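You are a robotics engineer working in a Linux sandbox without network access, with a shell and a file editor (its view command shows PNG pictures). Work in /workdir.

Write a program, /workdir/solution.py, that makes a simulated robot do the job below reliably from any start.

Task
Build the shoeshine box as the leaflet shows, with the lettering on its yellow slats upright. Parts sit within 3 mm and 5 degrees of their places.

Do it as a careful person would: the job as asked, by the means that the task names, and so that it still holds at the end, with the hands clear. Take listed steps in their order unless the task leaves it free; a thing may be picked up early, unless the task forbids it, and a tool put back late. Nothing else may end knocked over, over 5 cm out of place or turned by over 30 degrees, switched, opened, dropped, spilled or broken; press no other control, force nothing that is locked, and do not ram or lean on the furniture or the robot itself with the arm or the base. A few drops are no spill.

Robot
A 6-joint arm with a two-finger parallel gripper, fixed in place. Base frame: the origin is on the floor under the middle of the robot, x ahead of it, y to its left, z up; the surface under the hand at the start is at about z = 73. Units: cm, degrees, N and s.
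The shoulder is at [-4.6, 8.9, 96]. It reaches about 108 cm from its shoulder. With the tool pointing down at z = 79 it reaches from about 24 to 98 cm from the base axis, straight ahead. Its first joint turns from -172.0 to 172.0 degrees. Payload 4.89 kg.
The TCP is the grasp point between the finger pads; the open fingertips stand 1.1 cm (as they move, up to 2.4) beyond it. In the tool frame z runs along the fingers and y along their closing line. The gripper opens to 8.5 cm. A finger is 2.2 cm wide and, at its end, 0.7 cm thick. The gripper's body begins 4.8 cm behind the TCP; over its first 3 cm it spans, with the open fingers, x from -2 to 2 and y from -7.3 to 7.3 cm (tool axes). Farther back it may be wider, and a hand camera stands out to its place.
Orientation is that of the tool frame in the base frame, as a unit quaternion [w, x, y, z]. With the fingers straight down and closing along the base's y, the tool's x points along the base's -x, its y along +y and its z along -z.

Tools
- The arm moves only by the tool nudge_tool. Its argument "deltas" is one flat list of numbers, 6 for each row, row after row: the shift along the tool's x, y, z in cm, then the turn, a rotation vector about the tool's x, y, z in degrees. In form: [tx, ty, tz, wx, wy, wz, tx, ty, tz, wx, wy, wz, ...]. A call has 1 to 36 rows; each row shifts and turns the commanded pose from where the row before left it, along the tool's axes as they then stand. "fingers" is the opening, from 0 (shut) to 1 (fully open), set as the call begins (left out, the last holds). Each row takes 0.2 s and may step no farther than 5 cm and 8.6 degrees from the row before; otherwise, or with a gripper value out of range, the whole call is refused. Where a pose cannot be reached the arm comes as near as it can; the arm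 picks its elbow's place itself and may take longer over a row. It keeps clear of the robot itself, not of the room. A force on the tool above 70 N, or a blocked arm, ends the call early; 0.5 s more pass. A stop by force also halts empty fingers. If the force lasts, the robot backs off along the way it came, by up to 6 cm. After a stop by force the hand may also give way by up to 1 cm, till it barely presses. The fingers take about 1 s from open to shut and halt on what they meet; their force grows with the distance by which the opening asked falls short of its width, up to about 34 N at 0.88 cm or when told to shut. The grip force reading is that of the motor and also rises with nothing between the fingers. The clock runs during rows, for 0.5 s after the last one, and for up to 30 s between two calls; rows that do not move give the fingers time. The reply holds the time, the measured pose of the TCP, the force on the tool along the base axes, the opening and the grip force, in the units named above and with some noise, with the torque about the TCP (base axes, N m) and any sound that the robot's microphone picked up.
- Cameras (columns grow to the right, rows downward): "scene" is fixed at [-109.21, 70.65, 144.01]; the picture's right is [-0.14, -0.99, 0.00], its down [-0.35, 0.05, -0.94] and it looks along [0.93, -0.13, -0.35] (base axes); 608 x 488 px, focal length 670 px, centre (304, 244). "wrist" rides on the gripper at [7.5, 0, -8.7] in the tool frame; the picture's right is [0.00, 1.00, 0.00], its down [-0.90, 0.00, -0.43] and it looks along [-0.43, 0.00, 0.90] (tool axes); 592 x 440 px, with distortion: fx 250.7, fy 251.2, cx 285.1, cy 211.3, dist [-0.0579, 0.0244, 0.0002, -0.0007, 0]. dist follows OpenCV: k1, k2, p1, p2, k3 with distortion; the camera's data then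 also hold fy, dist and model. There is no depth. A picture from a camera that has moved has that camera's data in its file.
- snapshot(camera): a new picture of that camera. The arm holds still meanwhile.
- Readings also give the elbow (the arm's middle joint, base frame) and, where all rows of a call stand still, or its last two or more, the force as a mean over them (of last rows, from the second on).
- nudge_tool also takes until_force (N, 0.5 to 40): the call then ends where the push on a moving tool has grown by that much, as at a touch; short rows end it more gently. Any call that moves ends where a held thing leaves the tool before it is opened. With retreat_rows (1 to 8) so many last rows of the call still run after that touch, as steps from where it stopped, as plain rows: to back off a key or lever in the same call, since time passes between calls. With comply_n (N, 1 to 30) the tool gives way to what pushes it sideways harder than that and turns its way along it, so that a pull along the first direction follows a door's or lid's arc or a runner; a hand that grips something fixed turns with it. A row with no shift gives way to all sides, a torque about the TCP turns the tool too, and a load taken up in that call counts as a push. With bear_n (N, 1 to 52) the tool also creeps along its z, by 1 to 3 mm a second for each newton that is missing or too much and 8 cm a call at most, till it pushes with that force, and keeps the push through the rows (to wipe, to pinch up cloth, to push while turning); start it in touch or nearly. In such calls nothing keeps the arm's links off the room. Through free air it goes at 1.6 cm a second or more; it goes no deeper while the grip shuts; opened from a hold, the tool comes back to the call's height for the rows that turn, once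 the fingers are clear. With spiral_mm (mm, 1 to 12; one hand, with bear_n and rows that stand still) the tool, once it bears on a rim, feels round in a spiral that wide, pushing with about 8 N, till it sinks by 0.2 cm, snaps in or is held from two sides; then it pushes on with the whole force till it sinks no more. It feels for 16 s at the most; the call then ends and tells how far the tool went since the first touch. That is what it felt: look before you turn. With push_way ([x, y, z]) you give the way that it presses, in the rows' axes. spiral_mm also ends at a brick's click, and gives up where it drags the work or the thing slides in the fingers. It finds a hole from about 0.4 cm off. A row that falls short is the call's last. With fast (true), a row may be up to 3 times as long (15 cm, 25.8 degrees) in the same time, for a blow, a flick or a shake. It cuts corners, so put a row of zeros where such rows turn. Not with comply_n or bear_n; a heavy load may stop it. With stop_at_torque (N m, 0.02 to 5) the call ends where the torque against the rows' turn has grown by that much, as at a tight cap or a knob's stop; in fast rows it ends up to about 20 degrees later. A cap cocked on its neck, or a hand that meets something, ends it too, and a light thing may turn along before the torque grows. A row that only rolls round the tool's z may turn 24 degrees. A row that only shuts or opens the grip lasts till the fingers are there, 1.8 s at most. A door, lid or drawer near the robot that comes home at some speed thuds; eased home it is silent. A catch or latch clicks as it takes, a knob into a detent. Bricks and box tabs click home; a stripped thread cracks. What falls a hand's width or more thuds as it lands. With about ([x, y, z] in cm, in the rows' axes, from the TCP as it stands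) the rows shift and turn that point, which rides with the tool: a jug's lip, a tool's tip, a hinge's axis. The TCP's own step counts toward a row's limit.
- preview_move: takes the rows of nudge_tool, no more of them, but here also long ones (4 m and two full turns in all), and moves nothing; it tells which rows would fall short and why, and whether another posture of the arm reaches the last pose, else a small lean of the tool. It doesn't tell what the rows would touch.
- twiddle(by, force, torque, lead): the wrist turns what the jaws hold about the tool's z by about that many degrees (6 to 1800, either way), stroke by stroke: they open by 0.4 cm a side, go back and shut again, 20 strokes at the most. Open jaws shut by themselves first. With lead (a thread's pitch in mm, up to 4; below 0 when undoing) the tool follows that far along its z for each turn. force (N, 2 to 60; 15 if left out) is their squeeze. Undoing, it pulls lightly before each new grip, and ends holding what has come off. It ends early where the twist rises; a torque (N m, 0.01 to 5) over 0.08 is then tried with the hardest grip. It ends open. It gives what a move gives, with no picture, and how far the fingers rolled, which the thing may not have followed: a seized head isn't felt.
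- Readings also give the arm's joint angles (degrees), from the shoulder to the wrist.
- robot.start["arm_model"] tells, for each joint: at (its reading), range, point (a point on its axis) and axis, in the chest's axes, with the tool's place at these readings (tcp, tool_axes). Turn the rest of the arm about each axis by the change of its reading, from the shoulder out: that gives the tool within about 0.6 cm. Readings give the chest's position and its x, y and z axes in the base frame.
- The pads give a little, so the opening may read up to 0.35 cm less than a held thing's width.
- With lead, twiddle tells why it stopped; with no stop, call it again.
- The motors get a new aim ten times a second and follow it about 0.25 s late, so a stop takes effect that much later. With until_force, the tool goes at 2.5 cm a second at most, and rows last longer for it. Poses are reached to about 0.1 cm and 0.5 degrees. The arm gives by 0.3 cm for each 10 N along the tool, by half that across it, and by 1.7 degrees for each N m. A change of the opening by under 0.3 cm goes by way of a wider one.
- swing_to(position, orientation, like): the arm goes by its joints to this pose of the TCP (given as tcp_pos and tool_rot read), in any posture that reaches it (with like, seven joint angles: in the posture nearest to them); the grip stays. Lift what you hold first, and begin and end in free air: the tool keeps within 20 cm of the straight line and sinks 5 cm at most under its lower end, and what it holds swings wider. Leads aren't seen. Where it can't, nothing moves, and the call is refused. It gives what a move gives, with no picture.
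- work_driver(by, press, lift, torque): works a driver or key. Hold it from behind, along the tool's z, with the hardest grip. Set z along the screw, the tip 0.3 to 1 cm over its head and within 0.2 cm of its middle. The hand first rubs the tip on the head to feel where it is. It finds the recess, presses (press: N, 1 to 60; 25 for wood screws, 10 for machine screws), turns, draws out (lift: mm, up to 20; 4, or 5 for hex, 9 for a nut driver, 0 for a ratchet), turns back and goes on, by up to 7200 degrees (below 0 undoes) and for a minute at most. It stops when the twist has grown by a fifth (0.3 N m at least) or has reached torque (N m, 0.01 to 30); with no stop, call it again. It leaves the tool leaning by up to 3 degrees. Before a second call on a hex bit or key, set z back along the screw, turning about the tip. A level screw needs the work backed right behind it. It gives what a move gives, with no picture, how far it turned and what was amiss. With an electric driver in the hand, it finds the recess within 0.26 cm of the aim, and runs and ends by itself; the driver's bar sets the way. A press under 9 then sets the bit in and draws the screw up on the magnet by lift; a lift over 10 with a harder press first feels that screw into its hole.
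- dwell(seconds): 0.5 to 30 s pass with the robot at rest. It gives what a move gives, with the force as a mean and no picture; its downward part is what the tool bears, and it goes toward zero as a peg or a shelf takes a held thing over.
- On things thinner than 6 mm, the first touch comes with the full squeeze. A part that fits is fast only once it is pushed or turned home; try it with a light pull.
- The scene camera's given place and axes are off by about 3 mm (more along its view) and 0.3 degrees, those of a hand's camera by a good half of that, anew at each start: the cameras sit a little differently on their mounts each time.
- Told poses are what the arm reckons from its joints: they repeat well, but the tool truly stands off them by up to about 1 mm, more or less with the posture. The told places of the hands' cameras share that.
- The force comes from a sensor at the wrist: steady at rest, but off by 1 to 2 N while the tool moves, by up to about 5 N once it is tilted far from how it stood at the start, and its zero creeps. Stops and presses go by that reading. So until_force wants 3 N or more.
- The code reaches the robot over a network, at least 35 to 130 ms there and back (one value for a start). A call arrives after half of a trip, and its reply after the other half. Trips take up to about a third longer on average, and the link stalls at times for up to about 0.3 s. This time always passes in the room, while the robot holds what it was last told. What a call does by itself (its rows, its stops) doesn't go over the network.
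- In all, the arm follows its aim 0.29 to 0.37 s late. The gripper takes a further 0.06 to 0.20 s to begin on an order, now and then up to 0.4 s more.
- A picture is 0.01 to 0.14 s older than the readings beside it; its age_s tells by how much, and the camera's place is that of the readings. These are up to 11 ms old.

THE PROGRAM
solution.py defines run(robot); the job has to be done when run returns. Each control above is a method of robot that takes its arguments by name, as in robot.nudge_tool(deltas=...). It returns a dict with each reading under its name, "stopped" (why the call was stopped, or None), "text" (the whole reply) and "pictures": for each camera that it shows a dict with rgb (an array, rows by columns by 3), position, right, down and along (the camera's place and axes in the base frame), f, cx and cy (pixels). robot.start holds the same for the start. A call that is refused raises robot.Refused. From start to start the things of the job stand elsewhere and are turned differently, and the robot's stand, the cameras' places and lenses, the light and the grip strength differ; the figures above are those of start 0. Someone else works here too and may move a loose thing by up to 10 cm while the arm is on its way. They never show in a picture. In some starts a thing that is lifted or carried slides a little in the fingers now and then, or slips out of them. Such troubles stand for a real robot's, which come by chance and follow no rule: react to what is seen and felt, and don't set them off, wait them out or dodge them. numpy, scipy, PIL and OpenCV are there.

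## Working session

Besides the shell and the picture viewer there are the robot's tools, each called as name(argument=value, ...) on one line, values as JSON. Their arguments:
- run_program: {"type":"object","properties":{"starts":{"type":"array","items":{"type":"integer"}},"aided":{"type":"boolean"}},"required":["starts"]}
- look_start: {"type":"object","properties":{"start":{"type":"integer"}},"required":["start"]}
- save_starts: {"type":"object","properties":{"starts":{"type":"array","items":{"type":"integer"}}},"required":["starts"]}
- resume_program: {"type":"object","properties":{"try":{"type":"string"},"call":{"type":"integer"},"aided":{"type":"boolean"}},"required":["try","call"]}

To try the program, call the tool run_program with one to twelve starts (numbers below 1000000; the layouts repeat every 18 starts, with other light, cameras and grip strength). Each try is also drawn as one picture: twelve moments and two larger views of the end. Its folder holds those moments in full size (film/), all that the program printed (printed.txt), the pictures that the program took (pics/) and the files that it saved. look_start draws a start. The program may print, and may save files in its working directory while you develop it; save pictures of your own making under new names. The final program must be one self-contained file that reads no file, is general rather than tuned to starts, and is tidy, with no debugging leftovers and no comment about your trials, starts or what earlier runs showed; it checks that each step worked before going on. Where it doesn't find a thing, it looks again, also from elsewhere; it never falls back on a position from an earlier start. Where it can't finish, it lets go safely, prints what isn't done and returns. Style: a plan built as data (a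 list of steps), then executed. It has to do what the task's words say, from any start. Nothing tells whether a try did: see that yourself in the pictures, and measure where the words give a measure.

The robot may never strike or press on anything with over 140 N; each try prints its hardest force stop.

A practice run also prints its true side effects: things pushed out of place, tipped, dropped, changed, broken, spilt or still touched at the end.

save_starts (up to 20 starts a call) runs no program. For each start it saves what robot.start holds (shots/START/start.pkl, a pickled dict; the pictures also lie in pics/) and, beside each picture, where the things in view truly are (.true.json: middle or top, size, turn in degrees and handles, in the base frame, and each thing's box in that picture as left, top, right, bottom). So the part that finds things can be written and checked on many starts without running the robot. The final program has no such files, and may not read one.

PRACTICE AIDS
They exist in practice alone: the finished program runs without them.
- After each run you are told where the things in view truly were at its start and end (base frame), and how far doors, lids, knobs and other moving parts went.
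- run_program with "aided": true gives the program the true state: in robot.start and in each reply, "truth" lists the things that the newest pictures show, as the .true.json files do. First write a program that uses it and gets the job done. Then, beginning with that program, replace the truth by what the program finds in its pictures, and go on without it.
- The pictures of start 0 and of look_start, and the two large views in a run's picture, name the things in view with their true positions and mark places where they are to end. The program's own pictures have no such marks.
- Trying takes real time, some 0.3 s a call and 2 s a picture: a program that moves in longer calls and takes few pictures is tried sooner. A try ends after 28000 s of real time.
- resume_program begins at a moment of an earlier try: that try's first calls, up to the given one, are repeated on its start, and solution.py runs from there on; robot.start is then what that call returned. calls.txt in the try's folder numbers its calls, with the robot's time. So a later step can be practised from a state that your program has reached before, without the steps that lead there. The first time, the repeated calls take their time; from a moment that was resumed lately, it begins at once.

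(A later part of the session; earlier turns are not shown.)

View /workdir/v/a.png

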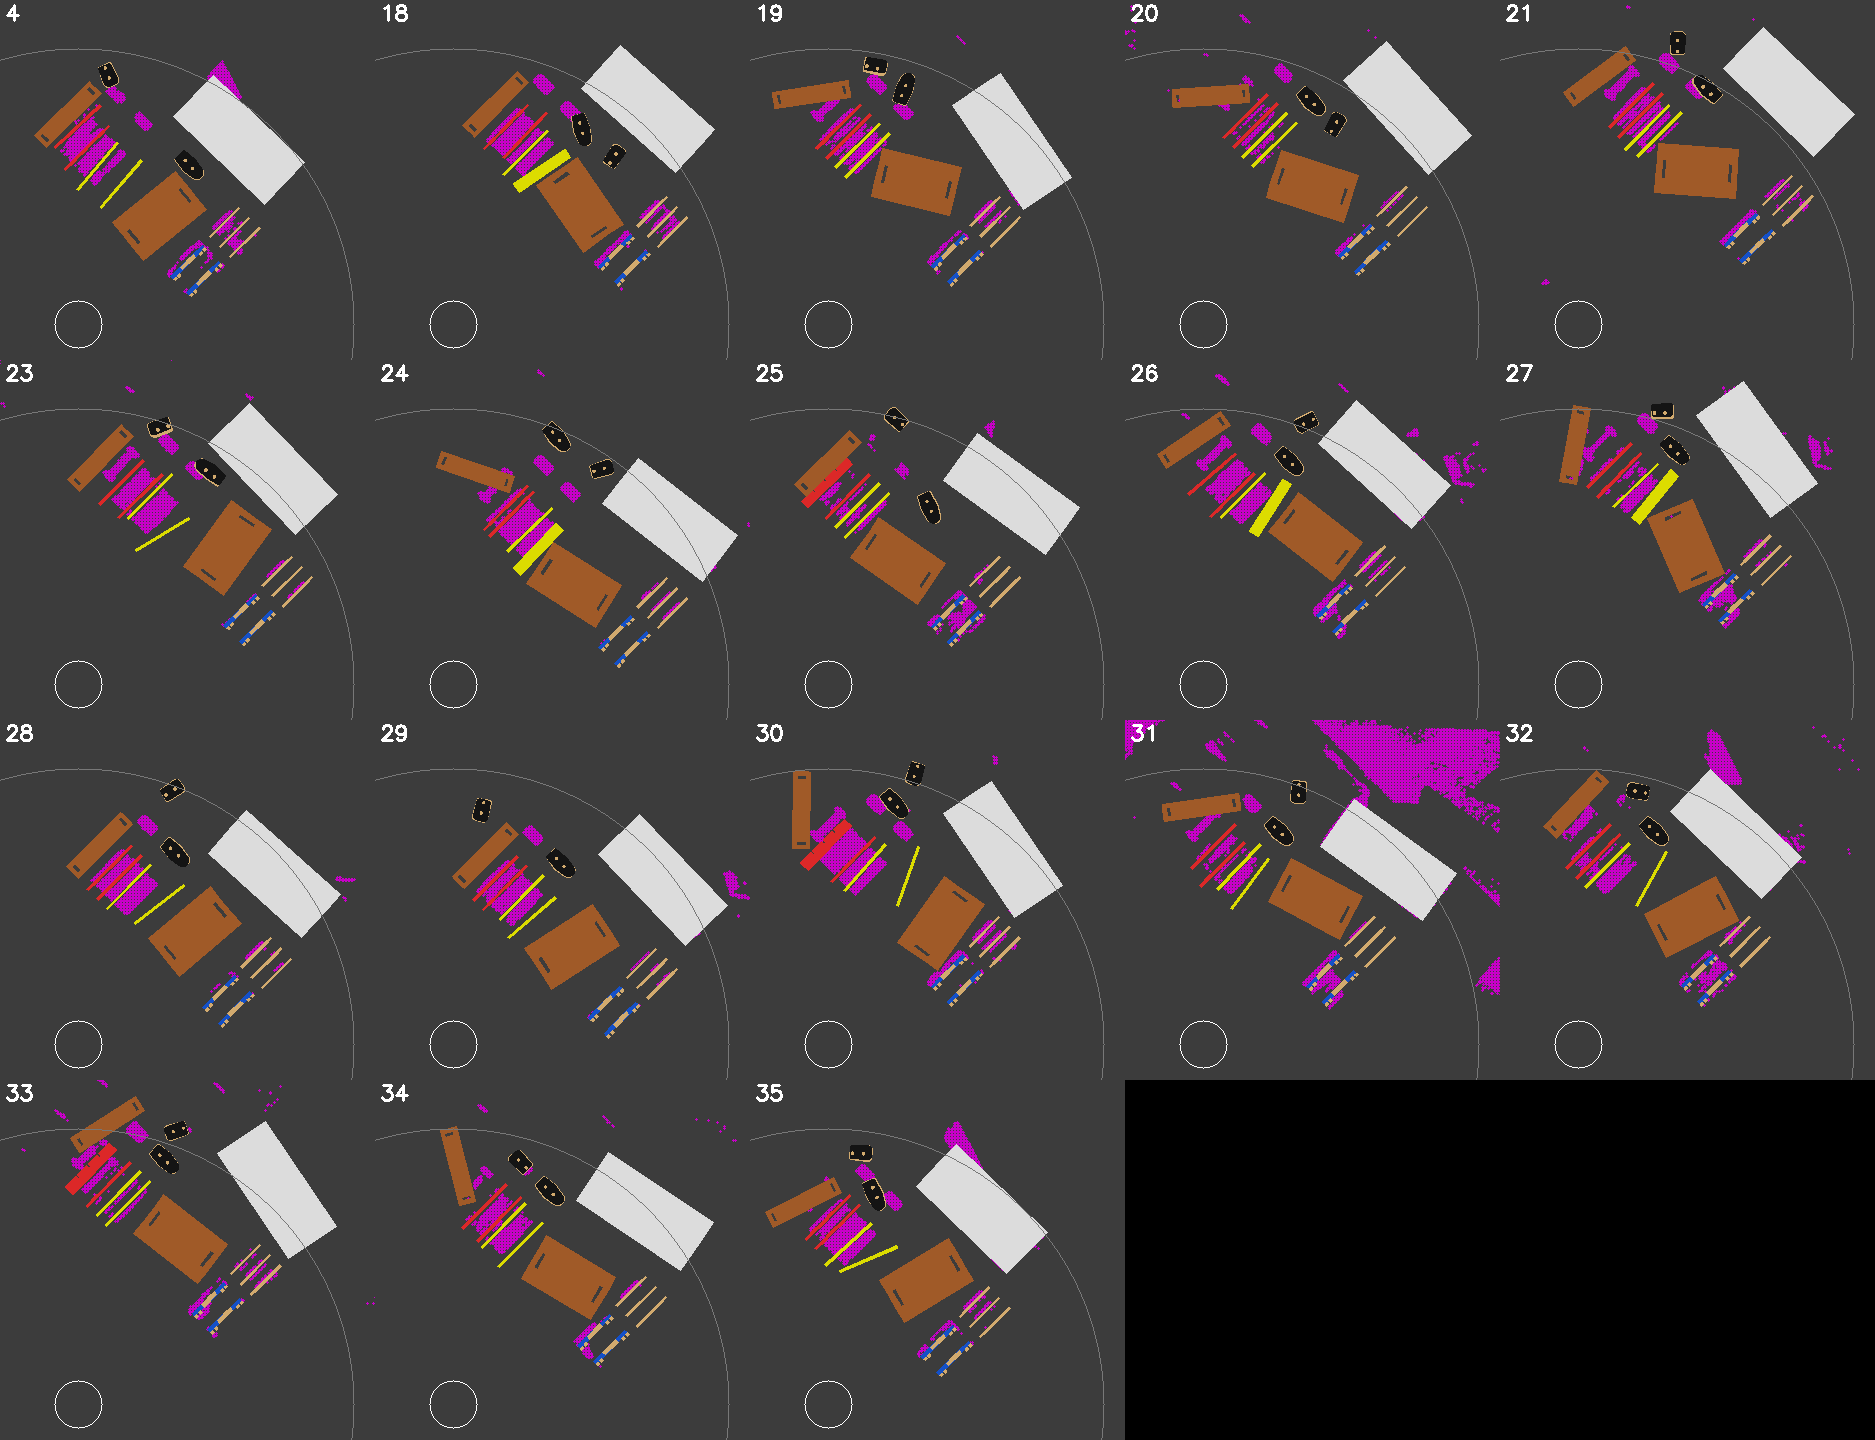

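```bash
cd /workdir && wc -l src/*.py dev/*.py && cat src/a_base.py src/b_shapes.py
```

```text
  104 src/a_base.py
  192 src/b_shapes.py
  394 src/c_vision.py
  154 src/d_scene.py
  137 src/e_arm.py
  130 src/f_room.py
  241 src/g_work.py
   41 dev/colstat.py
   83 dev/debug.py
   32 dev/det.py
   39 dev/exlib.py
   44 dev/fit0.py
   23 dev/lib.py
   24 dev/mkref.py
   15 dev/mont.py
   20 dev/ortho.py
   13 dev/plot.py
   16 dev/t1.py
   19 dev/t2.py
   25 dev/t3.py
   10 dev/t4.py
   13 dev/t5.py
 1769 total
"""Builds the shoeshine box of the leaflet. Lengths are in cm, poses are 4 x 4 matrices."""
import itertools
from dataclasses import dataclass

import cv2
import numpy as np
from scipy import ndimage
from scipy.spatial import ConvexHull
from scipy.spatial.transform import Rotation

TABLE = 73.0
X, Y, Z = np.eye(3)


class Trouble(Exception):
    """An action did not work out."""


class NoWay(Trouble):
    """The arm cannot get somewhere."""


def note(*words):
    print(*words, flush=True)


# ---------------------------------------------------------------- poses

def pose(position=(0, 0, 0), rotation=None):
    T = np.eye(4)
    T[:3, 3] = position
    if rotation is not None:
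        T[:3, :3] = rotation
    return T


def matrix(rotvec):
    return cv2.Rodrigues(np.array(rotvec, float))[0]


def rotvec(R):
    return Rotation.from_matrix(R[:3, :3]).as_rotvec()


def shift(x=0.0, y=0.0, z=0.0):
    return pose((x, y, z))


def turn(axis, degrees):
    return pose(rotation=matrix(np.asarray(axis) * np.radians(degrees)))


def inv(T):
    return pose(-T[:3, :3].T @ T[:3, 3], T[:3, :3].T)


def apply(T, points):
    return np.asarray(points) @ T[:3, :3].T + T[:3, 3]


def raised(T, height):
    return shift(z=height) @ T


def unit(v):
    return v / (np.linalg.norm(v, axis=-1, keepdims=True) + 1e-12)


def wrap(degrees):
    return (degrees + 180.0) % 360.0 - 180.0


def heading(v):
    return float(np.degrees(np.arctan2(v[1], v[0])))


def gap(A, B):
    """Distance and angle between two poses."""
    return np.linalg.norm(A[:3, 3] - B[:3, 3]), np.degrees(np.linalg.norm(rotvec(inv(A) @ B)))


def lean_and_yaw(R):
    """Splits a rotation into a lean (rotation vector) that follows a turn about the vertical."""
    axis = np.cross(Z, R[:3, 2])
    lean = unit(axis) * np.arctan2(np.linalg.norm(axis), R[2, 2])
    return lean, heading(matrix(-lean) @ R[:3, 0])


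def tilt(T):
    """Angle between a pose's z axis and the vertical, either way up."""
    return float(np.degrees(np.arccos(min(1.0, abs(T[2, 2])))))


def slant(tool):
    """How far the fingers point away from straight down."""
    return float(np.degrees(np.arccos(np.clip(-tool[2, 2], -1, 1))))


DOWN = turn(Y, 180)


def hand_pose(position, yaw, lean=(0, 0, 0)):
    """Fingers down, with the hand camera looking toward the heading yaw."""
    return pose(position, matrix(lean)) @ turn(Z, yaw) @ DOWN


# ---------------------------------------------------------------- shapes

class Shape:
    """A union of convex solids, each given as (corners, colour), sampled along its edges and faces."""

    def __init__(self, name, solids, circles=(), flips=(), spacing=0.4):
        self.name = name
        self.flips = [np.eye(4)] + [turn(axis, 180) for axis in flips]
        self.hulls = [ConvexHull(np.array(corners, float)) for corners, _ in solids]
        self.colours = [colour for _, colour in solids]
        self.solids = [hull.points[hull.vertices] for hull in self.hulls]
        planes = [np.unique(hull.equations.round(5), axis=0) for hull in self.hulls]
        most = max(map(len, planes))
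        self.planes = np.array([np.resize(p, (most, 4)) for p in planes], np.float32)
        self.corners = np.vstack(self.solids)
        self.middle, self.half = (self.corners.min(0) + self.corners.max(0)) / 2, np.ptp(self.corners, axis=0) / 2
        self.radius = np.linalg.norm(self.corners - self.middle, axis=1).max()
        self.sample_edges(circles, spacing)
        self.sample_faces(1.5 * spacing)
        points = np.vstack([self.corners, self.edge, self.skin[::3]])
        self.probes = points[np.unique(np.floor(points / (1.3 * spacing)), axis=0, return_index=True)[1]]
        self.probes = np.unique(np.vstack([self.corners, self.probes]), axis=0)

    def distance(self, points):
        """How far points lie outside the shape; below zero inside."""
        points = np.asarray(points, np.float32)
        return (self.planes[..., :3] @ points.T + self.planes[..., 3:]).max(1).min(0)

    def nearest(self, points, limit):
        """The least distance of any of the points, up to a limit."""
        points = points[(np.abs(points - self.middle) < self.half + limit).all(1)]
        return min(limit, self.distance(points).min()) if len(points) else limit

    def hit(self, origin, rays):
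        """For each ray, the multiple of its length at which it enters the shape."""
        result = np.full(len(rays), np.inf)
        near = np.linalg.norm(np.cross(unit(rays), self.middle - origin), axis=1) < self.radius
        if near.any():
            rate = self.planes[..., :3] @ rays[near].T.astype(np.float32)
            rate[np.abs(rate) < 1e-7] = 1e-7
            t = -(self.planes[..., :3] @ origin.astype(np.float32) + self.planes[..., 3])[..., None] / rate
            enter, leave = np.where(rate < 0, t, -np.inf).max(1), np.where(rate > 0, t, np.inf).min(1)
            result[near] = np.where((enter < leave) & (enter > 0), enter, np.inf).min(0)
        return result

    def sample_edges(self, circles, spacing):
        rows = []
        for hull, colour in zip(self.hulls, self.colours):
            for i, face in enumerate(hull.simplices):
                for k, j in enumerate(hull.neighbors[i]):
                    n1, n2 = hull.equations[i, :3], hull.equations[j, :3]
                    if i < j and n1 @ n2 < 0.999:
                        a, b = hull.points[np.delete(face, k)]
                        count = int(round(np.linalg.norm(b - a) / spacing))
                        rows += [[*a + (b - a) * (s + 0.5) / count, *unit(b - a), *n1, *n2, colour]
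                                 for s in range(count)]
        rows = np.array(rows)
        point, n1, n2 = rows[:, :3], rows[:, 6:9], rows[:, 9:12]
        bare = [self.distance(point + 0.03 * a - 0.01 * unit(b - a * (a * b).sum(1)[:, None])) > 0
                for a, b in ((n1, n2), (n2, n1))]
        rows = [*rows[bare[0] & bare[1]]]
        for centre, radius, up in circles:
            for angle in np.arange(12) * np.pi / 6:
                out = np.array([np.cos(angle), np.sin(angle), 0])
                rows.append([*centre + radius * out, *np.cross(Z, out), *up * Z, *-out, self.colours[0]])
        rows = np.array(rows)
        self.edge, self.edge_way = rows[:, :3], rows[:, 3:6]
        self.edge_normals, self.edge_colour = rows[:, 6:12].reshape(-1, 2, 3), rows[:, 12].astype(int)

    def sample_faces(self, spacing):
        rows, rng = [], np.random.default_rng(0)
        for hull, colour in zip(self.hulls, self.colours):
            for face, plane in zip(hull.simplices, hull.equations):
                a, b, c = hull.points[face]
                count = np.linalg.norm(np.cross(b - a, c - a)) / 2 / spacing ** 2
                rows += [[*p, *plane[:3], colour]
                         for p in rng.dirichlet([1, 1, 1], int(count + rng.random())) @ [a, b, c]]
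        rows = np.array(rows)
        rows = rng.permutation(rows[self.distance(rows[:, :3] + 0.03 * rows[:, 3:6]) > 0])
        self.skin, self.skin_normal, self.skin_colour = rows[:, :3], rows[:, 3:6], rows[:, 6].astype(int)


def block(xs, ys, zs):
    return np.array(list(itertools.product(xs, ys, zs)), float)


def both(half):
    return -half, half


def mirrored(outline):
    return list(outline) + [(a, -b) for a, b in outline]


def slab(outline, zs):
    return [(x, y, z) for x, y in outline for z in zs]


def bevelled(xs, ys, root, tip, bevel=0.13, length=0.2):
    """A block that narrows at its tip."""
    inset = np.array([bevel, -bevel])
    neck = tip - np.sign(tip - root) * length
    return np.vstack([block(xs, ys, (root, neck)), block(xs + inset, ys + inset, [tip])])


def slotted_board(half_x, half_y, half_z, half_slot):
    zs = both(half_z)
    solids = [block(both(SLOT_X - 0.65), both(half_slot), zs)]
    for s in (-1, 1):
        solids.append(block(both(half_x), (s * half_slot, s * half_y), zs))
        solids.append(block((s * (SLOT_X + 0.65), s * half_x), both(half_slot), zs))
    return [(solid, BROWN) for solid in solids]


def end_panel():
    gable = [(x, s * y, z) for x in both(0.6) for s in (-1, 1) for y, z in ((7.4, 0), (7.4, 7.5), (2.8, 13.5))]
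    ribs = [bevelled((0.6, 1.4), (y - 0.45, y + 0.45), 0, 7.3) for y in (-6.95, -5.15, 5.15, 6.95)]
    tenons = [bevelled(both(0.6), both(3.0), 0, -1.3), bevelled(both(0.6), both(1.5), 13.5, 14.8, 0.18, 0.28)]
    return [(gable, BLUE)] + [(solid, TAN) for solid in tenons + ribs]


def notched_slat():
    teeth = [(-10.35, -5.35), (-4.65, -0.35), (0.35, 4.65), (5.35, 10.35)]
    bar = bevelled(both(10.35), both(0.4), 0.55, -1.75)
    return [(bar, RED)] + [(bevelled(xs, both(0.4), 0.55, 1.75), RED) for xs in teeth]


def tread(outline, height, pegs):
    outline = np.array(mirrored(outline))
    rubber = outline * (1 - 0.2 / outline.max(0))
    ring = [(np.cos(a), np.sin(a)) for a in np.arange(8) * np.pi / 4]
    peg = np.array(slab(0.4 * np.array(ring), (0, -0.75)) + slab(0.27 * np.array(ring), [-1.0]))
    solids = [(slab(outline, (0, height)), TAN), (slab(rubber, (height, height + 0.3)), DARK)]
    return solids + [(peg + x * X, TAN) for x in pegs]


BLUE, RED, YELLOW, BROWN, TAN, PAPER, DARK = range(7)
SLOT_X, GROOVE_Y, NOTCH_X, HOLES_X = 11.0, 6.05, 5.0, (4.0, 7.6)

FLOOR = Shape("floor board", slotted_board(13.5, 8.2, 0.8, 3.05), flips=(Z,))
PANEL = Shape("end panel", end_panel())
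SLAT = Shape("yellow slat", [(bevelled(both(10.35), both(0.4), 1.75, -1.75), YELLOW)], flips=(Z,))
NOTCHED = Shape("notched slat", notched_slat(), flips=(Z,))
DIVIDER = Shape("divider", [(bevelled(both(0.3), both(5.4), 5.85, 0, 0.1, 0.15), TAN),
                            (block(both(0.3), both(6.9), (5.85, 8.2)), TAN)], flips=(Z,))
TOP = Shape("top board", slotted_board(12.8, 2.8, 0.7, 1.55), flips=(X, Y, Z),
            circles=[(np.array([s * x, 0, 0.7 * up]), 0.45, up) for x in HOLES_X for s in (-1, 1) for up in (-1, 1)])
SOLE = Shape("sole tread", tread([(-5.35, 1.9), (-5.05, 2.25), (-0.35, 2.85), (3.6, 2.25), (4.5, 1.85),
                                  (5.15, 1.1), (5.35, 0.4)], 1.0, (-2.45, 1.15)), spacing=0.25)
HEEL = Shape("heel tread", tread([(-3.7, 1.3), (-3.5, 1.95), (-3.0, 2.4), (-2.3, 2.55), (3.35, 2.35),
                                  (3.7, 2.0)], 1.6, (-0.9, 2.7)), spacing=0.25)
LEAFLET = Shape("leaflet", [([(x, y, z) for x in both(21.0) for y, z in ((0, 0), (12.3, 26.5), (19.3, 0))], PAPER)],
                spacing=1.2)
LETTERING = ("  ######  ###  ###   ######  ######       ######  ###  ###  ##  ###  ###  ###### ",
             " ###  ##  ###  ###  ###  ##  ###         ###  ##  ###  ###  ##  #### ###  ###    ",
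             "  ###     ########  ##   ##  ###          ####    ########  ##  ########  ###    ",
             "    ###   ########  ##   ##  #####          ####  ########  ##  ########  #####  ",
             "     #### ###  ###  ##   ##  ###              ### ###  ###  ##  ########  ###    ",
             " ###  ### ###  ###  ###  ##  ###         ###  ### ###  ###  ##  ### ####  ###    ",
             "  ######  ###  ###   #####   ######       ######  ###  ###  ##  ###  ###  ###### ")


def fingertip(width):
    """How far the fingertips stand beyond the TCP at this opening."""
    return -3.27 + np.sqrt(5.715 ** 2 - (width / 2 - 0.48) ** 2)


def hand_shape(width, known={}):
    """The gripper at an opening, with its camera, in the tool frame."""
    width = round(min(max(width, 0.0), 8.5), 1)
    if width not in known:
        tip, w = fingertip(width), width / 2
        elbow = np.array([5.6 + 0.9 * np.sqrt(width / 8.5), -6.3 - 2.3 * width / 8.5])
        solids = []
        for s in (-1, 1):
            def link(half_x, *joints):
                return [(x, s * (y + 0.6 * dy), z + 0.6 * dz) for x in both(half_x) for y, z in joints
                        for dy, dz in ((1, 0), (0.7, 0.7), (0, 1), (-0.7, 0.7), (-1, 0), (0, -1), (0.7, -0.7))]
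            solids += [block(both(1.1), (s * w, s * (w + 0.65)), (tip - 3.75, tip)),
                       block(both(0.8), (s * (w + 0.6), s * (w + 1.3)), (tip - 4.0, tip - 0.65)),
                       link(1.35, (w + 0.75, tip - 4.3), (w + 2.4, tip - 4.9)),
                       link(1.95, (w + 0.75, tip - 4.9), (1.27, -7.5)),
                       link(1.35, (w + 2.4, tip - 4.9), elbow, (3.5, -9.5))]
        ring = [(3.8 * np.cos(a), 3.8 * np.sin(a)) for a in np.arange(12) * np.pi / 6]
        solids += [np.vstack([block(both(1.5), both(2.2), [-4.85]), block(both(1.5), both(4.2), (-8.2, -10.2))]),
                   slab(ring, (-10.2, -19.0)), block((-5.5, -3.3), both(1.3), (-12.0, -8.2)),
                   [(x, y, z) for y in both(1.3) for x, z in ((6.35, -9.4), (8.75, -8.3), (9.75, -10.5), (7.4, -11.6))],
                   [(x, y, z) for y in both(0.6) for x, z in ((3.7, -12.6), (3.7, -11.6), (6.8, -10.3), (7.2, -11.1))]]
        known[width] = Shape("hand", [(solid, DARK) for solid in solids], spacing=0.8)
    return known[width]
```

```bash
cd /workdir && cat src/c_vision.py
```

```text
# ---------------------------------------------------------------- pictures

# For each colour: the range of its hue (degrees), and the saturations at which it begins, is full, fades and ends.
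COLOURS = {BLUE: (-125, -85, (0.10, 0.22, 8, 9)), RED: (15, 36, (0.22, 0.42, 8, 9)),
           YELLOW: (62, 78, (0.28, 0.48, 8, 9)), BROWN: (44, 54, (0.12, 0.28, 8, 9)),
           TAN: (52, 65, (0.09, 0.26, 0.7, 1.0)), PAPER: (46, 68, (0.02, 0.15, 0.28, 0.42)),
           DARK: (-180, 180, (-2, -1, 0.12, 0.24))}
EDGE = DARK  # where the colours are stacked for a search, edges take the place of grey


class Thing:
    """A part and its pose, as far as that is known."""

    def __init__(self, shape, T=None):
        self.shape, self.T, self.lost = shape, T, False

    @property
    def middle(self):
        return apply(self.T, self.shape.middle)

    @property
    def corners(self):
        return apply(self.T, self.shape.corners)

    def distance(self, points):
        return self.shape.distance(apply(inv(self.T), points))

    def moved(self, step):
        """Its pose after a shift and a turn about its middle, given as six numbers."""
        return pose(self.middle + step[:3], matrix(step[3:])) @ pose(-self.middle) @ self.T


class Camera:
    """What is learned about a camera: how it sits on its mount, and its colour cast."""

    def __init__(self):
        self.mount, self.balance = np.eye(4), np.ones(3)


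class View:
    """A picture freed from lens distortion, with its camera and the parts' colours in it."""
    MARGIN = 10

    def __init__(self, picture, device, tool=None, width=None):
        self.device, self.tool, self.width = device, tool, width
        axes = np.transpose([picture["right"], picture["down"], picture["along"]])
        self.told = pose(picture["position"], Rotation.from_matrix(axes).as_matrix())
        f, cx, cy = picture["f"], picture["cx"] - 0.5, picture["cy"] - 0.5
        self.f, self.centre = f, np.array([cx, cy]) + self.MARGIN
        lens = np.array([[f, 0, cx], [0, picture.get("fy", f), cy], [0, 0, 1]])
        self.lens = np.array([[f, 0, self.centre[0]], [0, f, self.centre[1]], [0, 0, 1]])
        rgb = np.asarray(picture["rgb"], np.uint8)
        self.size = np.array(rgb.shape[1::-1]) + 2 * self.MARGIN
        maps = cv2.initUndistortRectifyMap(lens, np.array(picture.get("dist", [0.0] * 5), float), None, self.lens,
                                           tuple(self.size), cv2.CV_32FC1)
        self.image = cv2.remap(rgb, *maps, cv2.INTER_CUBIC, borderMode=cv2.BORDER_REPLICATE).astype(np.float32)
        self.clear = cv2.remap(np.ones(rgb.shape[:2], np.uint8), *maps, cv2.INTER_NEAREST)
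        if tool is not None:
            self.clear &= 1 - cv2.dilate(self.hand_outline(), np.ones((7, 7), np.uint8))
        self.clear = cv2.erode(self.clear, np.ones((5, 5), np.uint8), borderValue=0)
        self.paint()

    def paint(self):
        """Works out how well each pixel fits each colour, from 0 to 255."""
        red, green, blue = cv2.split(cv2.GaussianBlur(self.image * np.float32(self.device.balance), (0, 0), 0.6))
        level = (red + green + blue) / 3 + 8
        a, b = (red - green) / level, ((red + green) / 2 - blue) / level
        hue, saturation = np.degrees(np.arctan2(b, a)), np.hypot(a, b)
        slack = 3.0 + 150.0 / (1 + level * saturation) ** 1.3
        self.layers = [np.uint8(255 * np.exp(-0.5 * ((hue - np.clip(hue, low, high)) / slack) ** 2)
                                * np.interp(saturation, steps, (0, 1, 1, 0)))
                       for low, high, steps in COLOURS.values()]

    def edges(self):
        """How near each pixel is to a clear edge, from 0 to 255."""
        smooth = np.log(cv2.GaussianBlur(self.image, (0, 0), 0.8).clip(0) + 15)
        slope = np.hypot(cv2.Sobel(smooth, -1, 1, 0), cv2.Sobel(smooth, -1, 0, 1)).max(2)
        return cv2.blur(cv2.dilate(np.uint8(np.interp(slope, (0.15, 0.6), (0, 255))), np.ones((2, 2))), (2, 2), anchor=(0, 0))

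    @property
    def camera(self):
        return self.told @ self.device.mount

    def project(self, points):
        local = apply(inv(self.camera), points)
        return local[..., :2] / np.maximum(local[..., 2:], 0.5) * self.f + self.centre, local

    def rays(self, pixels):
        flat = (np.asarray(pixels, float) - self.centre) / self.f
        return np.c_[flat, np.ones(len(flat))] @ self.camera[:3, :3].T

    def at(self, layer, pixels):
        """A layer's values at the nearest pixels."""
        pixels = np.clip(np.rint(pixels), 0, self.size - 1).astype(int)
        return layer[pixels[..., 1], pixels[..., 0]]

    def tint(self, colours, pixels):
        """How well each pixel (or row of pixels) fits the colour named for it, from 0 to 1."""
        result = np.zeros(pixels.shape[:-1])
        for colour in np.unique(colours):
            chosen = pixels[colours == colour]
            result[colours == colour] = sample(self.layers[colour], chosen.reshape(len(chosen), -1, 2)).reshape(
                chosen.shape[:-1]) / 255
        return result

    def shows(self, points):
        pixels, local = self.project(points)
        return (local[:, 2] > 2) & (self.at(self.clear, pixels) > 0)

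    def outline(self, solids, T):
        mask = np.zeros(self.size[::-1], np.uint8)
        for corners in solids:
            pixels, local = self.project(apply(T, corners))
            if local[:, 2].min() > 0.5:
                cv2.fillConvexPoly(mask, cv2.convexHull(np.rint(pixels * 4).astype(np.int32)), 1, shift=2)
        return mask

    def blank(self, things, border=4):
        """Takes the things out of what the view shows."""
        for thing in things:
            self.clear &= 1 - cv2.dilate(self.outline(thing.shape.solids, thing.T), np.ones((2 * border + 1,) * 2))

    def hand_outline(self):
        """The hand; for a camera that stands apart from it, also the wrist above it."""
        solids = hand_shape(self.width).solids
        if np.linalg.norm(self.told[:3, 3] - self.tool[:3, 3]) < 15:
            return self.outline(solids[:11], self.tool)
        return self.outline(solids + [block(both(6.0), both(6.0), (-30.0, -17.0))], self.tool)


def sample(layer, pixels):
    pixels = pixels.astype(np.float32)
    return cv2.remap(layer, pixels[..., 0], pixels[..., 1], cv2.INTER_LINEAR, borderMode=cv2.BORDER_REPLICATE)


def hidden(view, points, things):
    """Which of the points lie behind one of the things."""
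    eye = view.camera[:3, 3]
    rays = points - eye
    rays *= 1 - 0.06 / np.linalg.norm(rays, axis=1, keepdims=True)
    result = np.zeros(len(points), bool)
    for thing in things:
        result |= thing.shape.hit(apply(inv(thing.T), eye), rays @ thing.T[:3, :3]) < 1
    return result


def visible_edges(view, thing, others):
    """The edge samples that a view shows, and for each whether it lies on an outline or on a crease."""
    shape, T = thing.shape, thing.T
    facing = np.einsum("ijk,ik->ij", shape.edge_normals, unit(apply(inv(T), view.camera[:3, 3]) - shape.edge))
    points = apply(T, shape.edge + 0.02 * shape.edge_normals.sum(1))
    keep = np.flatnonzero((facing.max(1) > 0) & view.shows(points))
    if len(keep):
        keep = keep[~hidden(view, points[keep], [thing] + others)]
    return keep, facing[keep].min(1) <= 0


def visible_skin(view, thing, others, most=250):
    """The face samples that a view shows."""
    shape, T = thing.shape, thing.T
    skin, normal = shape.skin[:most], shape.skin_normal[:most]
    facing = (normal * unit(apply(inv(T), view.camera[:3, 3]) - skin)).sum(1)
    points = apply(T, skin + 0.02 * normal)
    keep = np.flatnonzero((facing > 0.15) & view.shows(points))
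    return keep[~hidden(view, points[keep], [thing] + others)] if len(keep) else keep


# ---------------------------------------------------------------- fitting shapes to pictures

def match_edges(view, thing, seen, reach, pivot=0.0):
    """Looks across each visible edge for a step in the picture, up to reach pixels off.

    Gives how the edge's place depends on the thing's pose and on the camera's mount, the offsets and their weights.
    """
    shape, T = thing.shape, thing.T
    keep, rim = seen
    points = apply(T, shape.edge[keep])
    pixels, local = view.project(points)
    along = view.project(points + 0.1 * shape.edge_way[keep] @ T[:3, :3].T)[0] - pixels
    length = np.linalg.norm(along, axis=1) * local[:, 2] / (0.1 * view.f)
    along = unit(along)
    across = along[:, ::-1] * [1, -1]
    outward = view.project(points + 0.1 * shape.edge_normals[keep].sum(1) @ T[:3, :3].T)[0] - pixels
    across *= np.where((across * outward).sum(1) < 0, -1, 1)[:, None]

    steps = np.arange(-np.ceil(reach) - 1.5, np.ceil(reach) + 1.6, 0.5)
    line = pixels[:, None] + steps[:, None] * across[:, None]
    profile = sum(sample(view.image, line + k * along[:, None]) for k in (-1, 0, 1)) / 3
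    change = profile[:, 2:] - profile[:, :-2]
    grey = change.mean(2, keepdims=True)
    slope = np.sqrt(grey[..., 0] ** 2 + 3 * ((change - grey) ** 2).sum(2))
    slope *= (90 / (30 + profile.mean((1, 2))))[:, None] ** 0.7
    before, strength, after, steps = slope[:, 1:-3], slope[:, 2:-2], slope[:, 3:-1], steps[3:-3]
    tint = view.tint(shape.edge_colour[keep], line)
    inside, outside = np.maximum(tint[:, :-6], tint[:, 2:-4]), tint[:, 6:]
    fitting = np.where(rim[:, None], inside * (1 - 0.6 * outside), 0.4 * np.maximum(inside, outside)) + 0.03
    worth = np.clip((strength - 3) / 15, 0, 1) * fitting * ((strength >= before) & (strength > after))
    best = np.arange(len(keep)), (worth * np.minimum(strength, 60) ** 0.3
                                  * np.exp(-0.5 * (steps / (0.7 * reach)) ** 2)).argmax(1)
    a, b, c = before[best], strength[best], after[best]
    offset = steps[best[1]] + 0.5 * np.clip(0.5 * (a - c) / (a - 2 * b + c - 1e-6), -0.5, 0.5)

    by_camera = np.c_[across, -(across * local[:, :2]).sum(1) / local[:, 2]] * view.f / local[:, 2:]
    by_world = by_camera @ view.camera[:3, :3].T
    rates = np.c_[by_world, np.cross(points - pivot, by_world), -by_camera, -np.cross(local, by_camera)]
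    return rates, offset, worth[best] * np.minimum(1, 1.5 * length)


def certainty(shifts, turns, R=np.eye(3)):
    """The weight of a belief about a pose, from its doubt in cm and in degrees along the axes R."""
    doubt = np.r_[np.broadcast_to(shifts, 3), np.radians(np.broadcast_to(turns, 3))]
    axes = np.kron(np.eye(2), R)
    return axes @ np.diag(doubt ** -2.0) @ axes.T


def fit(things, views, others, reaches, beliefs=None, cameras=(), rigid=False):
    """Moves the things, and the mounts of the named cameras, till the edges lie on those in the views.

    A belief is a pose and its certainty. Rigid things move as one with the first of them.
    """
    members = list(things[:1] if rigid else things) + list(cameras)
    seen, places = {}, {}
    for reach in reaches:
        prior = np.kron(np.eye(len(members)), certainty(1.5, 12.0))
        pull = np.zeros(len(prior))
        for member, (T, weight) in (beliefs or {}).items():
            if member in cameras:
                off = np.r_[(inv(member.mount) @ T)[:3, 3], rotvec(inv(member.mount) @ T)]
            else:
                off = np.r_[apply(T, member.shape.middle) - member.middle, rotvec(T @ inv(member.T))]
            own = slice(6 * members.index(member), 6 * members.index(member) + 6)
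            prior[own, own] += weight
            pull[own] = weight @ off
        rows = []
        for thing in things:
            if thing not in places or np.abs(thing.corners - places[thing]).max() > 0.25:
                around = [other for other in dict.fromkeys([*others, *things]) if other is not thing]
                seen[thing], places[thing] = [visible_edges(view, thing, around) for view in views], thing.corners
            leader = things[0] if rigid else thing
            for view, (keep, rim) in zip(views, seen[thing]):
                chosen = rim | (reach < 2.6)
                if chosen.sum() > 2:
                    rates, offset, weight = match_edges(view, thing, (keep[chosen], rim[chosen]), reach, leader.middle)
                    columns = np.concatenate([np.arange(6) + 6 * members.index(member)
                                              for member in (leader, view.device) if member in members])
                    rows.append((columns, rates[:, :len(columns)], offset, weight / max(1.0, weight.sum() / 60)))
        step = np.zeros(len(pull))
        for scale in (0.8, 0.5, 0.35, 0.3):
            normal, push = prior.copy(), pull.copy()
            for columns, rates, offset, weight in rows:
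                weight = 3.0 / reach * weight / (1 + ((offset - rates @ step[columns]) / (scale * reach)) ** 2) ** 2
                normal[np.ix_(columns, columns)] += rates.T @ (rates * weight[:, None])
                push[columns] += rates.T @ (weight * offset)
            step = np.linalg.solve(normal, push)
        for member, change in zip(members, step.reshape(-1, 6)):
            if member in cameras:
                member.mount = member.mount @ pose(change[:3], matrix(change[3:]))
            else:
                move = member.moved(change) @ inv(member.T)
                for thing in things if rigid else [member]:
                    thing.T = move @ thing.T


def agreement(thing, views, others):
    """How well the views bear a pose out, from 0 to 1, and on how many outline samples that rests."""
    others = [other for other in others if other is not thing]
    edges, faces = [np.zeros(0)], [np.zeros(0)]
    for view in views:
        keep, rim = visible_edges(view, thing, others)
        if rim.sum() > 2:
            _, offset, weight = match_edges(view, thing, (keep[rim], rim[rim]), 1.5)
            edges.append(np.minimum(1, 3 * weight) * np.exp(-0.5 * (offset / 0.9) ** 2))
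            keep = visible_skin(view, thing, others)
            if len(keep):
                faces.append(view.tint(thing.shape.skin_colour[keep],
                                       view.project(apply(thing.T, thing.shape.skin[keep]))[0]))
    edges, faces = np.concatenate(edges), np.concatenate(faces)
    return edges.sum() / (len(edges) + 5) * min(1.0, (faces.sum() + 1) / (len(faces) + 2) / 0.6), len(edges)


# ---------------------------------------------------------------- finding shapes

class Cloud:
    """How much each spot above the table has each colour, taken over several views."""
    CELL = 0.5

    def __init__(self, views, low=(-30, -15), high=(105, 110)):
        self.low = np.r_[low, TABLE - 1.0]
        self.count = ((np.r_[high, TABLE + 19.0] - self.low) / self.CELL).astype(int) + 1
        total = np.zeros((*self.count[::-1], 8), np.float32)
        for view in views:
            rows, columns = np.indices(view.size[::-1])
            steep = -unit(view.rays(np.c_[columns.ravel(), rows.ravel()]))[:, 2].reshape(rows.shape)
            weight = np.float32(view.clear * np.clip(steep, 0, 1) ** 2)
            layers = np.dstack(view.layers[:EDGE] + [view.edges(), np.full_like(view.clear, 255)]) * weight[..., None]
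            halves = [np.ascontiguousarray(half, np.uint8) for half in np.dsplit(layers, 2)]
            for k in range(self.count[2]):
                plane = np.c_[self.CELL * np.eye(4, 2), np.r_[self.low + k * self.CELL * Z, 1]]
                warp = view.lens @ inv(view.camera)[:3] @ plane
                for i, half in enumerate(halves):
                    total[k, ..., 4 * i:4 * i + 4] += cv2.warpPerspective(
                        half, warp, tuple(self.count[:2]), flags=cv2.WARP_INVERSE_MAP | cv2.INTER_LINEAR)
        self.seen = total[..., 7] / 255
        self.values = np.ascontiguousarray(np.moveaxis(total[..., :7] / (total[..., 7:] + 40), 3, 0))

    def spots(self, colour, height, least):
        """The places at a height that have a colour."""
        k = int(round((height - self.low[2]) / self.CELL))
        j, i = np.nonzero(self.values[colour, k] > least)
        return self.low + self.CELL * np.c_[i, j, np.full(len(i), k)]

    def cells(self, points, colours):
        i, j, k = np.moveaxis(np.rint(points / self.CELL).astype(int), -1, 0)
        return ((colours * self.count[2] + k) * self.count[1] + j) * self.count[0] + i

    def smooth(self, points, colours):
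        i, j, k = np.moveaxis((points - self.low) / self.CELL, -1, 0)
        stack = self.values.reshape(-1, *self.values.shape[2:])
        k = np.clip(k, 0, self.count[2] - 1) + colours * self.count[2]
        return ndimage.map_coordinates(stack, [k, j, i], order=1, prefilter=False)


def template(shape, attitude):
    """Points of a shape and around it, with the colours that they should and should not have."""
    colour, R = shape.colours[0], attitude[:3, :3]
    rng = np.random.default_rng(0)
    upper = shape.edge_normals @ R[2]
    rim = rng.permutation(np.flatnonzero((upper.max(1) > 0.4) & (shape.edge_colour == colour)))[:60]
    side = shape.edge_normals[rim, upper[rim].argmin(1)]
    inside = shape.edge[rim] - 0.1 * side
    around = shape.edge[rim] + 0.08 * shape.radius ** 0.5 * 3 * side + 0.3 * R[2]
    skin = np.flatnonzero((shape.skin_normal @ R[2] > -0.5) & (shape.skin_colour == colour))[:50]
    rubber = np.flatnonzero((shape.skin_normal @ R[2] > 0.7) & (shape.skin_colour == DARK))[:30]
    around = around[shape.distance(around) > 0.3]
    groups = [(inside, colour, 0.4), (shape.skin[skin], colour, 0.4), (around, colour, -0.6),
              (shape.edge[rim], EDGE, 0.5), (around + 0.5 * R[2], EDGE, -0.3)]
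    if len(rubber):
        core = shape.middle + 0.7 * (shape.skin[rubber] - shape.middle)
        groups = [(inside, colour, 1.0), (core, colour, -0.8), (around, colour, -0.5), (shape.edge[rim], EDGE, 0.5)]
    if shape is LEAFLET:
        sheet = shape.skin[(shape.skin[:, 2] < 8) & (shape.skin_normal[:, 1] < -0.5)][:80]
        foot = block(np.linspace(-20, 20, 30), [0], [0])
        groups = [(foot, EDGE, 0.4), (sheet, PAPER, 0.9), (foot - 1.5 * Y, PAPER, -0.4), (foot - 1.5 * Y, EDGE, -0.3)]
        for x in both(21):
            side = np.linspace((x, 0, 0), (x, 7.4, 15.9), 16)
            groups += [(side, EDGE, 0.4), (side[:6] * (1.08, 1, 0), PAPER, -0.2)]
    return (np.vstack([g[0] for g in groups]), np.concatenate([np.full(len(g[0]), g[1]) for g in groups]),
            np.concatenate([np.full(len(g[0]), g[2] / len(g[0])) for g in groups]))


def search(cloud, shape, attitude, most):
    """The best places and turns for a shape that lies in a given way, with their scores."""
    points, colours, weights = template(shape, attitude)
    points = apply(attitude, points)
    sure = np.flatnonzero((weights > 0) & (colours == colours[0]))
    anchor = points[sure[np.linalg.norm(points[sure] - points[sure].mean(0), axis=1).argmin()]]
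    spots = cloud.spots(colours[0], anchor[2], 0.25)
    if not len(spots):
        return []
    bases = cloud.cells(spots - cloud.low, 0)
    symmetric = any(abs((attitude @ flip @ inv(attitude))[2, 2] - 1) < 0.01 for flip in shape.flips[1:])
    yaws = np.arange(0, 180 if symmetric else 360, np.clip(35 / shape.radius, 2, 8))
    values = cloud.values.ravel()
    scores = np.array([values.take(bases[:, None] + cloud.cells(apply(turn(Z, yaw), points - anchor), colours),
                                   mode="clip") @ np.float32(weights) for yaw in yaws])
    found = []
    for flat in np.argsort(-scores.ravel())[:6000]:
        i, j = divmod(flat, len(spots))
        T = pose([*spots[j, :2], anchor[2]]) @ turn(Z, yaws[i]) @ pose(-anchor) @ attitude
        if scores[i, j] < max(0.1, 0.4 * scores.max()) or len(found) == most:
            break
        middle = apply(T, shape.middle)
        if all(shape.distance([apply(inv(other), middle)])[0] > 0.8 for _, other in found):
            found.append((scores[i, j], T))
    return found


def polish(cloud, thing):
    """Lets a pose climb to where the cloud fits it best, tilting as well; gives the score."""
    points, colours, weights = template(thing.shape, thing.T)
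    rng = np.random.default_rng(0)
    arms = np.maximum(np.ptp(thing.shape.corners, axis=0)[[1, 0, 0]], np.ptp(thing.shape.corners, axis=0)[[2, 2, 1]])
    spread = np.r_[0.4, 0.4, 0.4, 0.9 / arms]
    for shrink in 0.85 ** np.arange(12):
        steps = rng.normal(size=(50, 6)) * spread * shrink
        turns = Rotation.from_rotvec(steps[:, 3:] @ thing.T[:3, :3].T)
        local = (points - thing.shape.middle) @ thing.T[:3, :3].T
        trials = np.einsum("nij,pj->npi", turns.as_matrix(), local) + (thing.middle + steps[:, :3])[:, None]
        scores = cloud.smooth(trials, colours) @ weights
        best = np.argsort(-scores)[:8]
        thing.T = thing.moved(np.r_[steps[best, :3].mean(0), turns[best].as_rotvec().mean(0)])
    return scores[best].mean()
```

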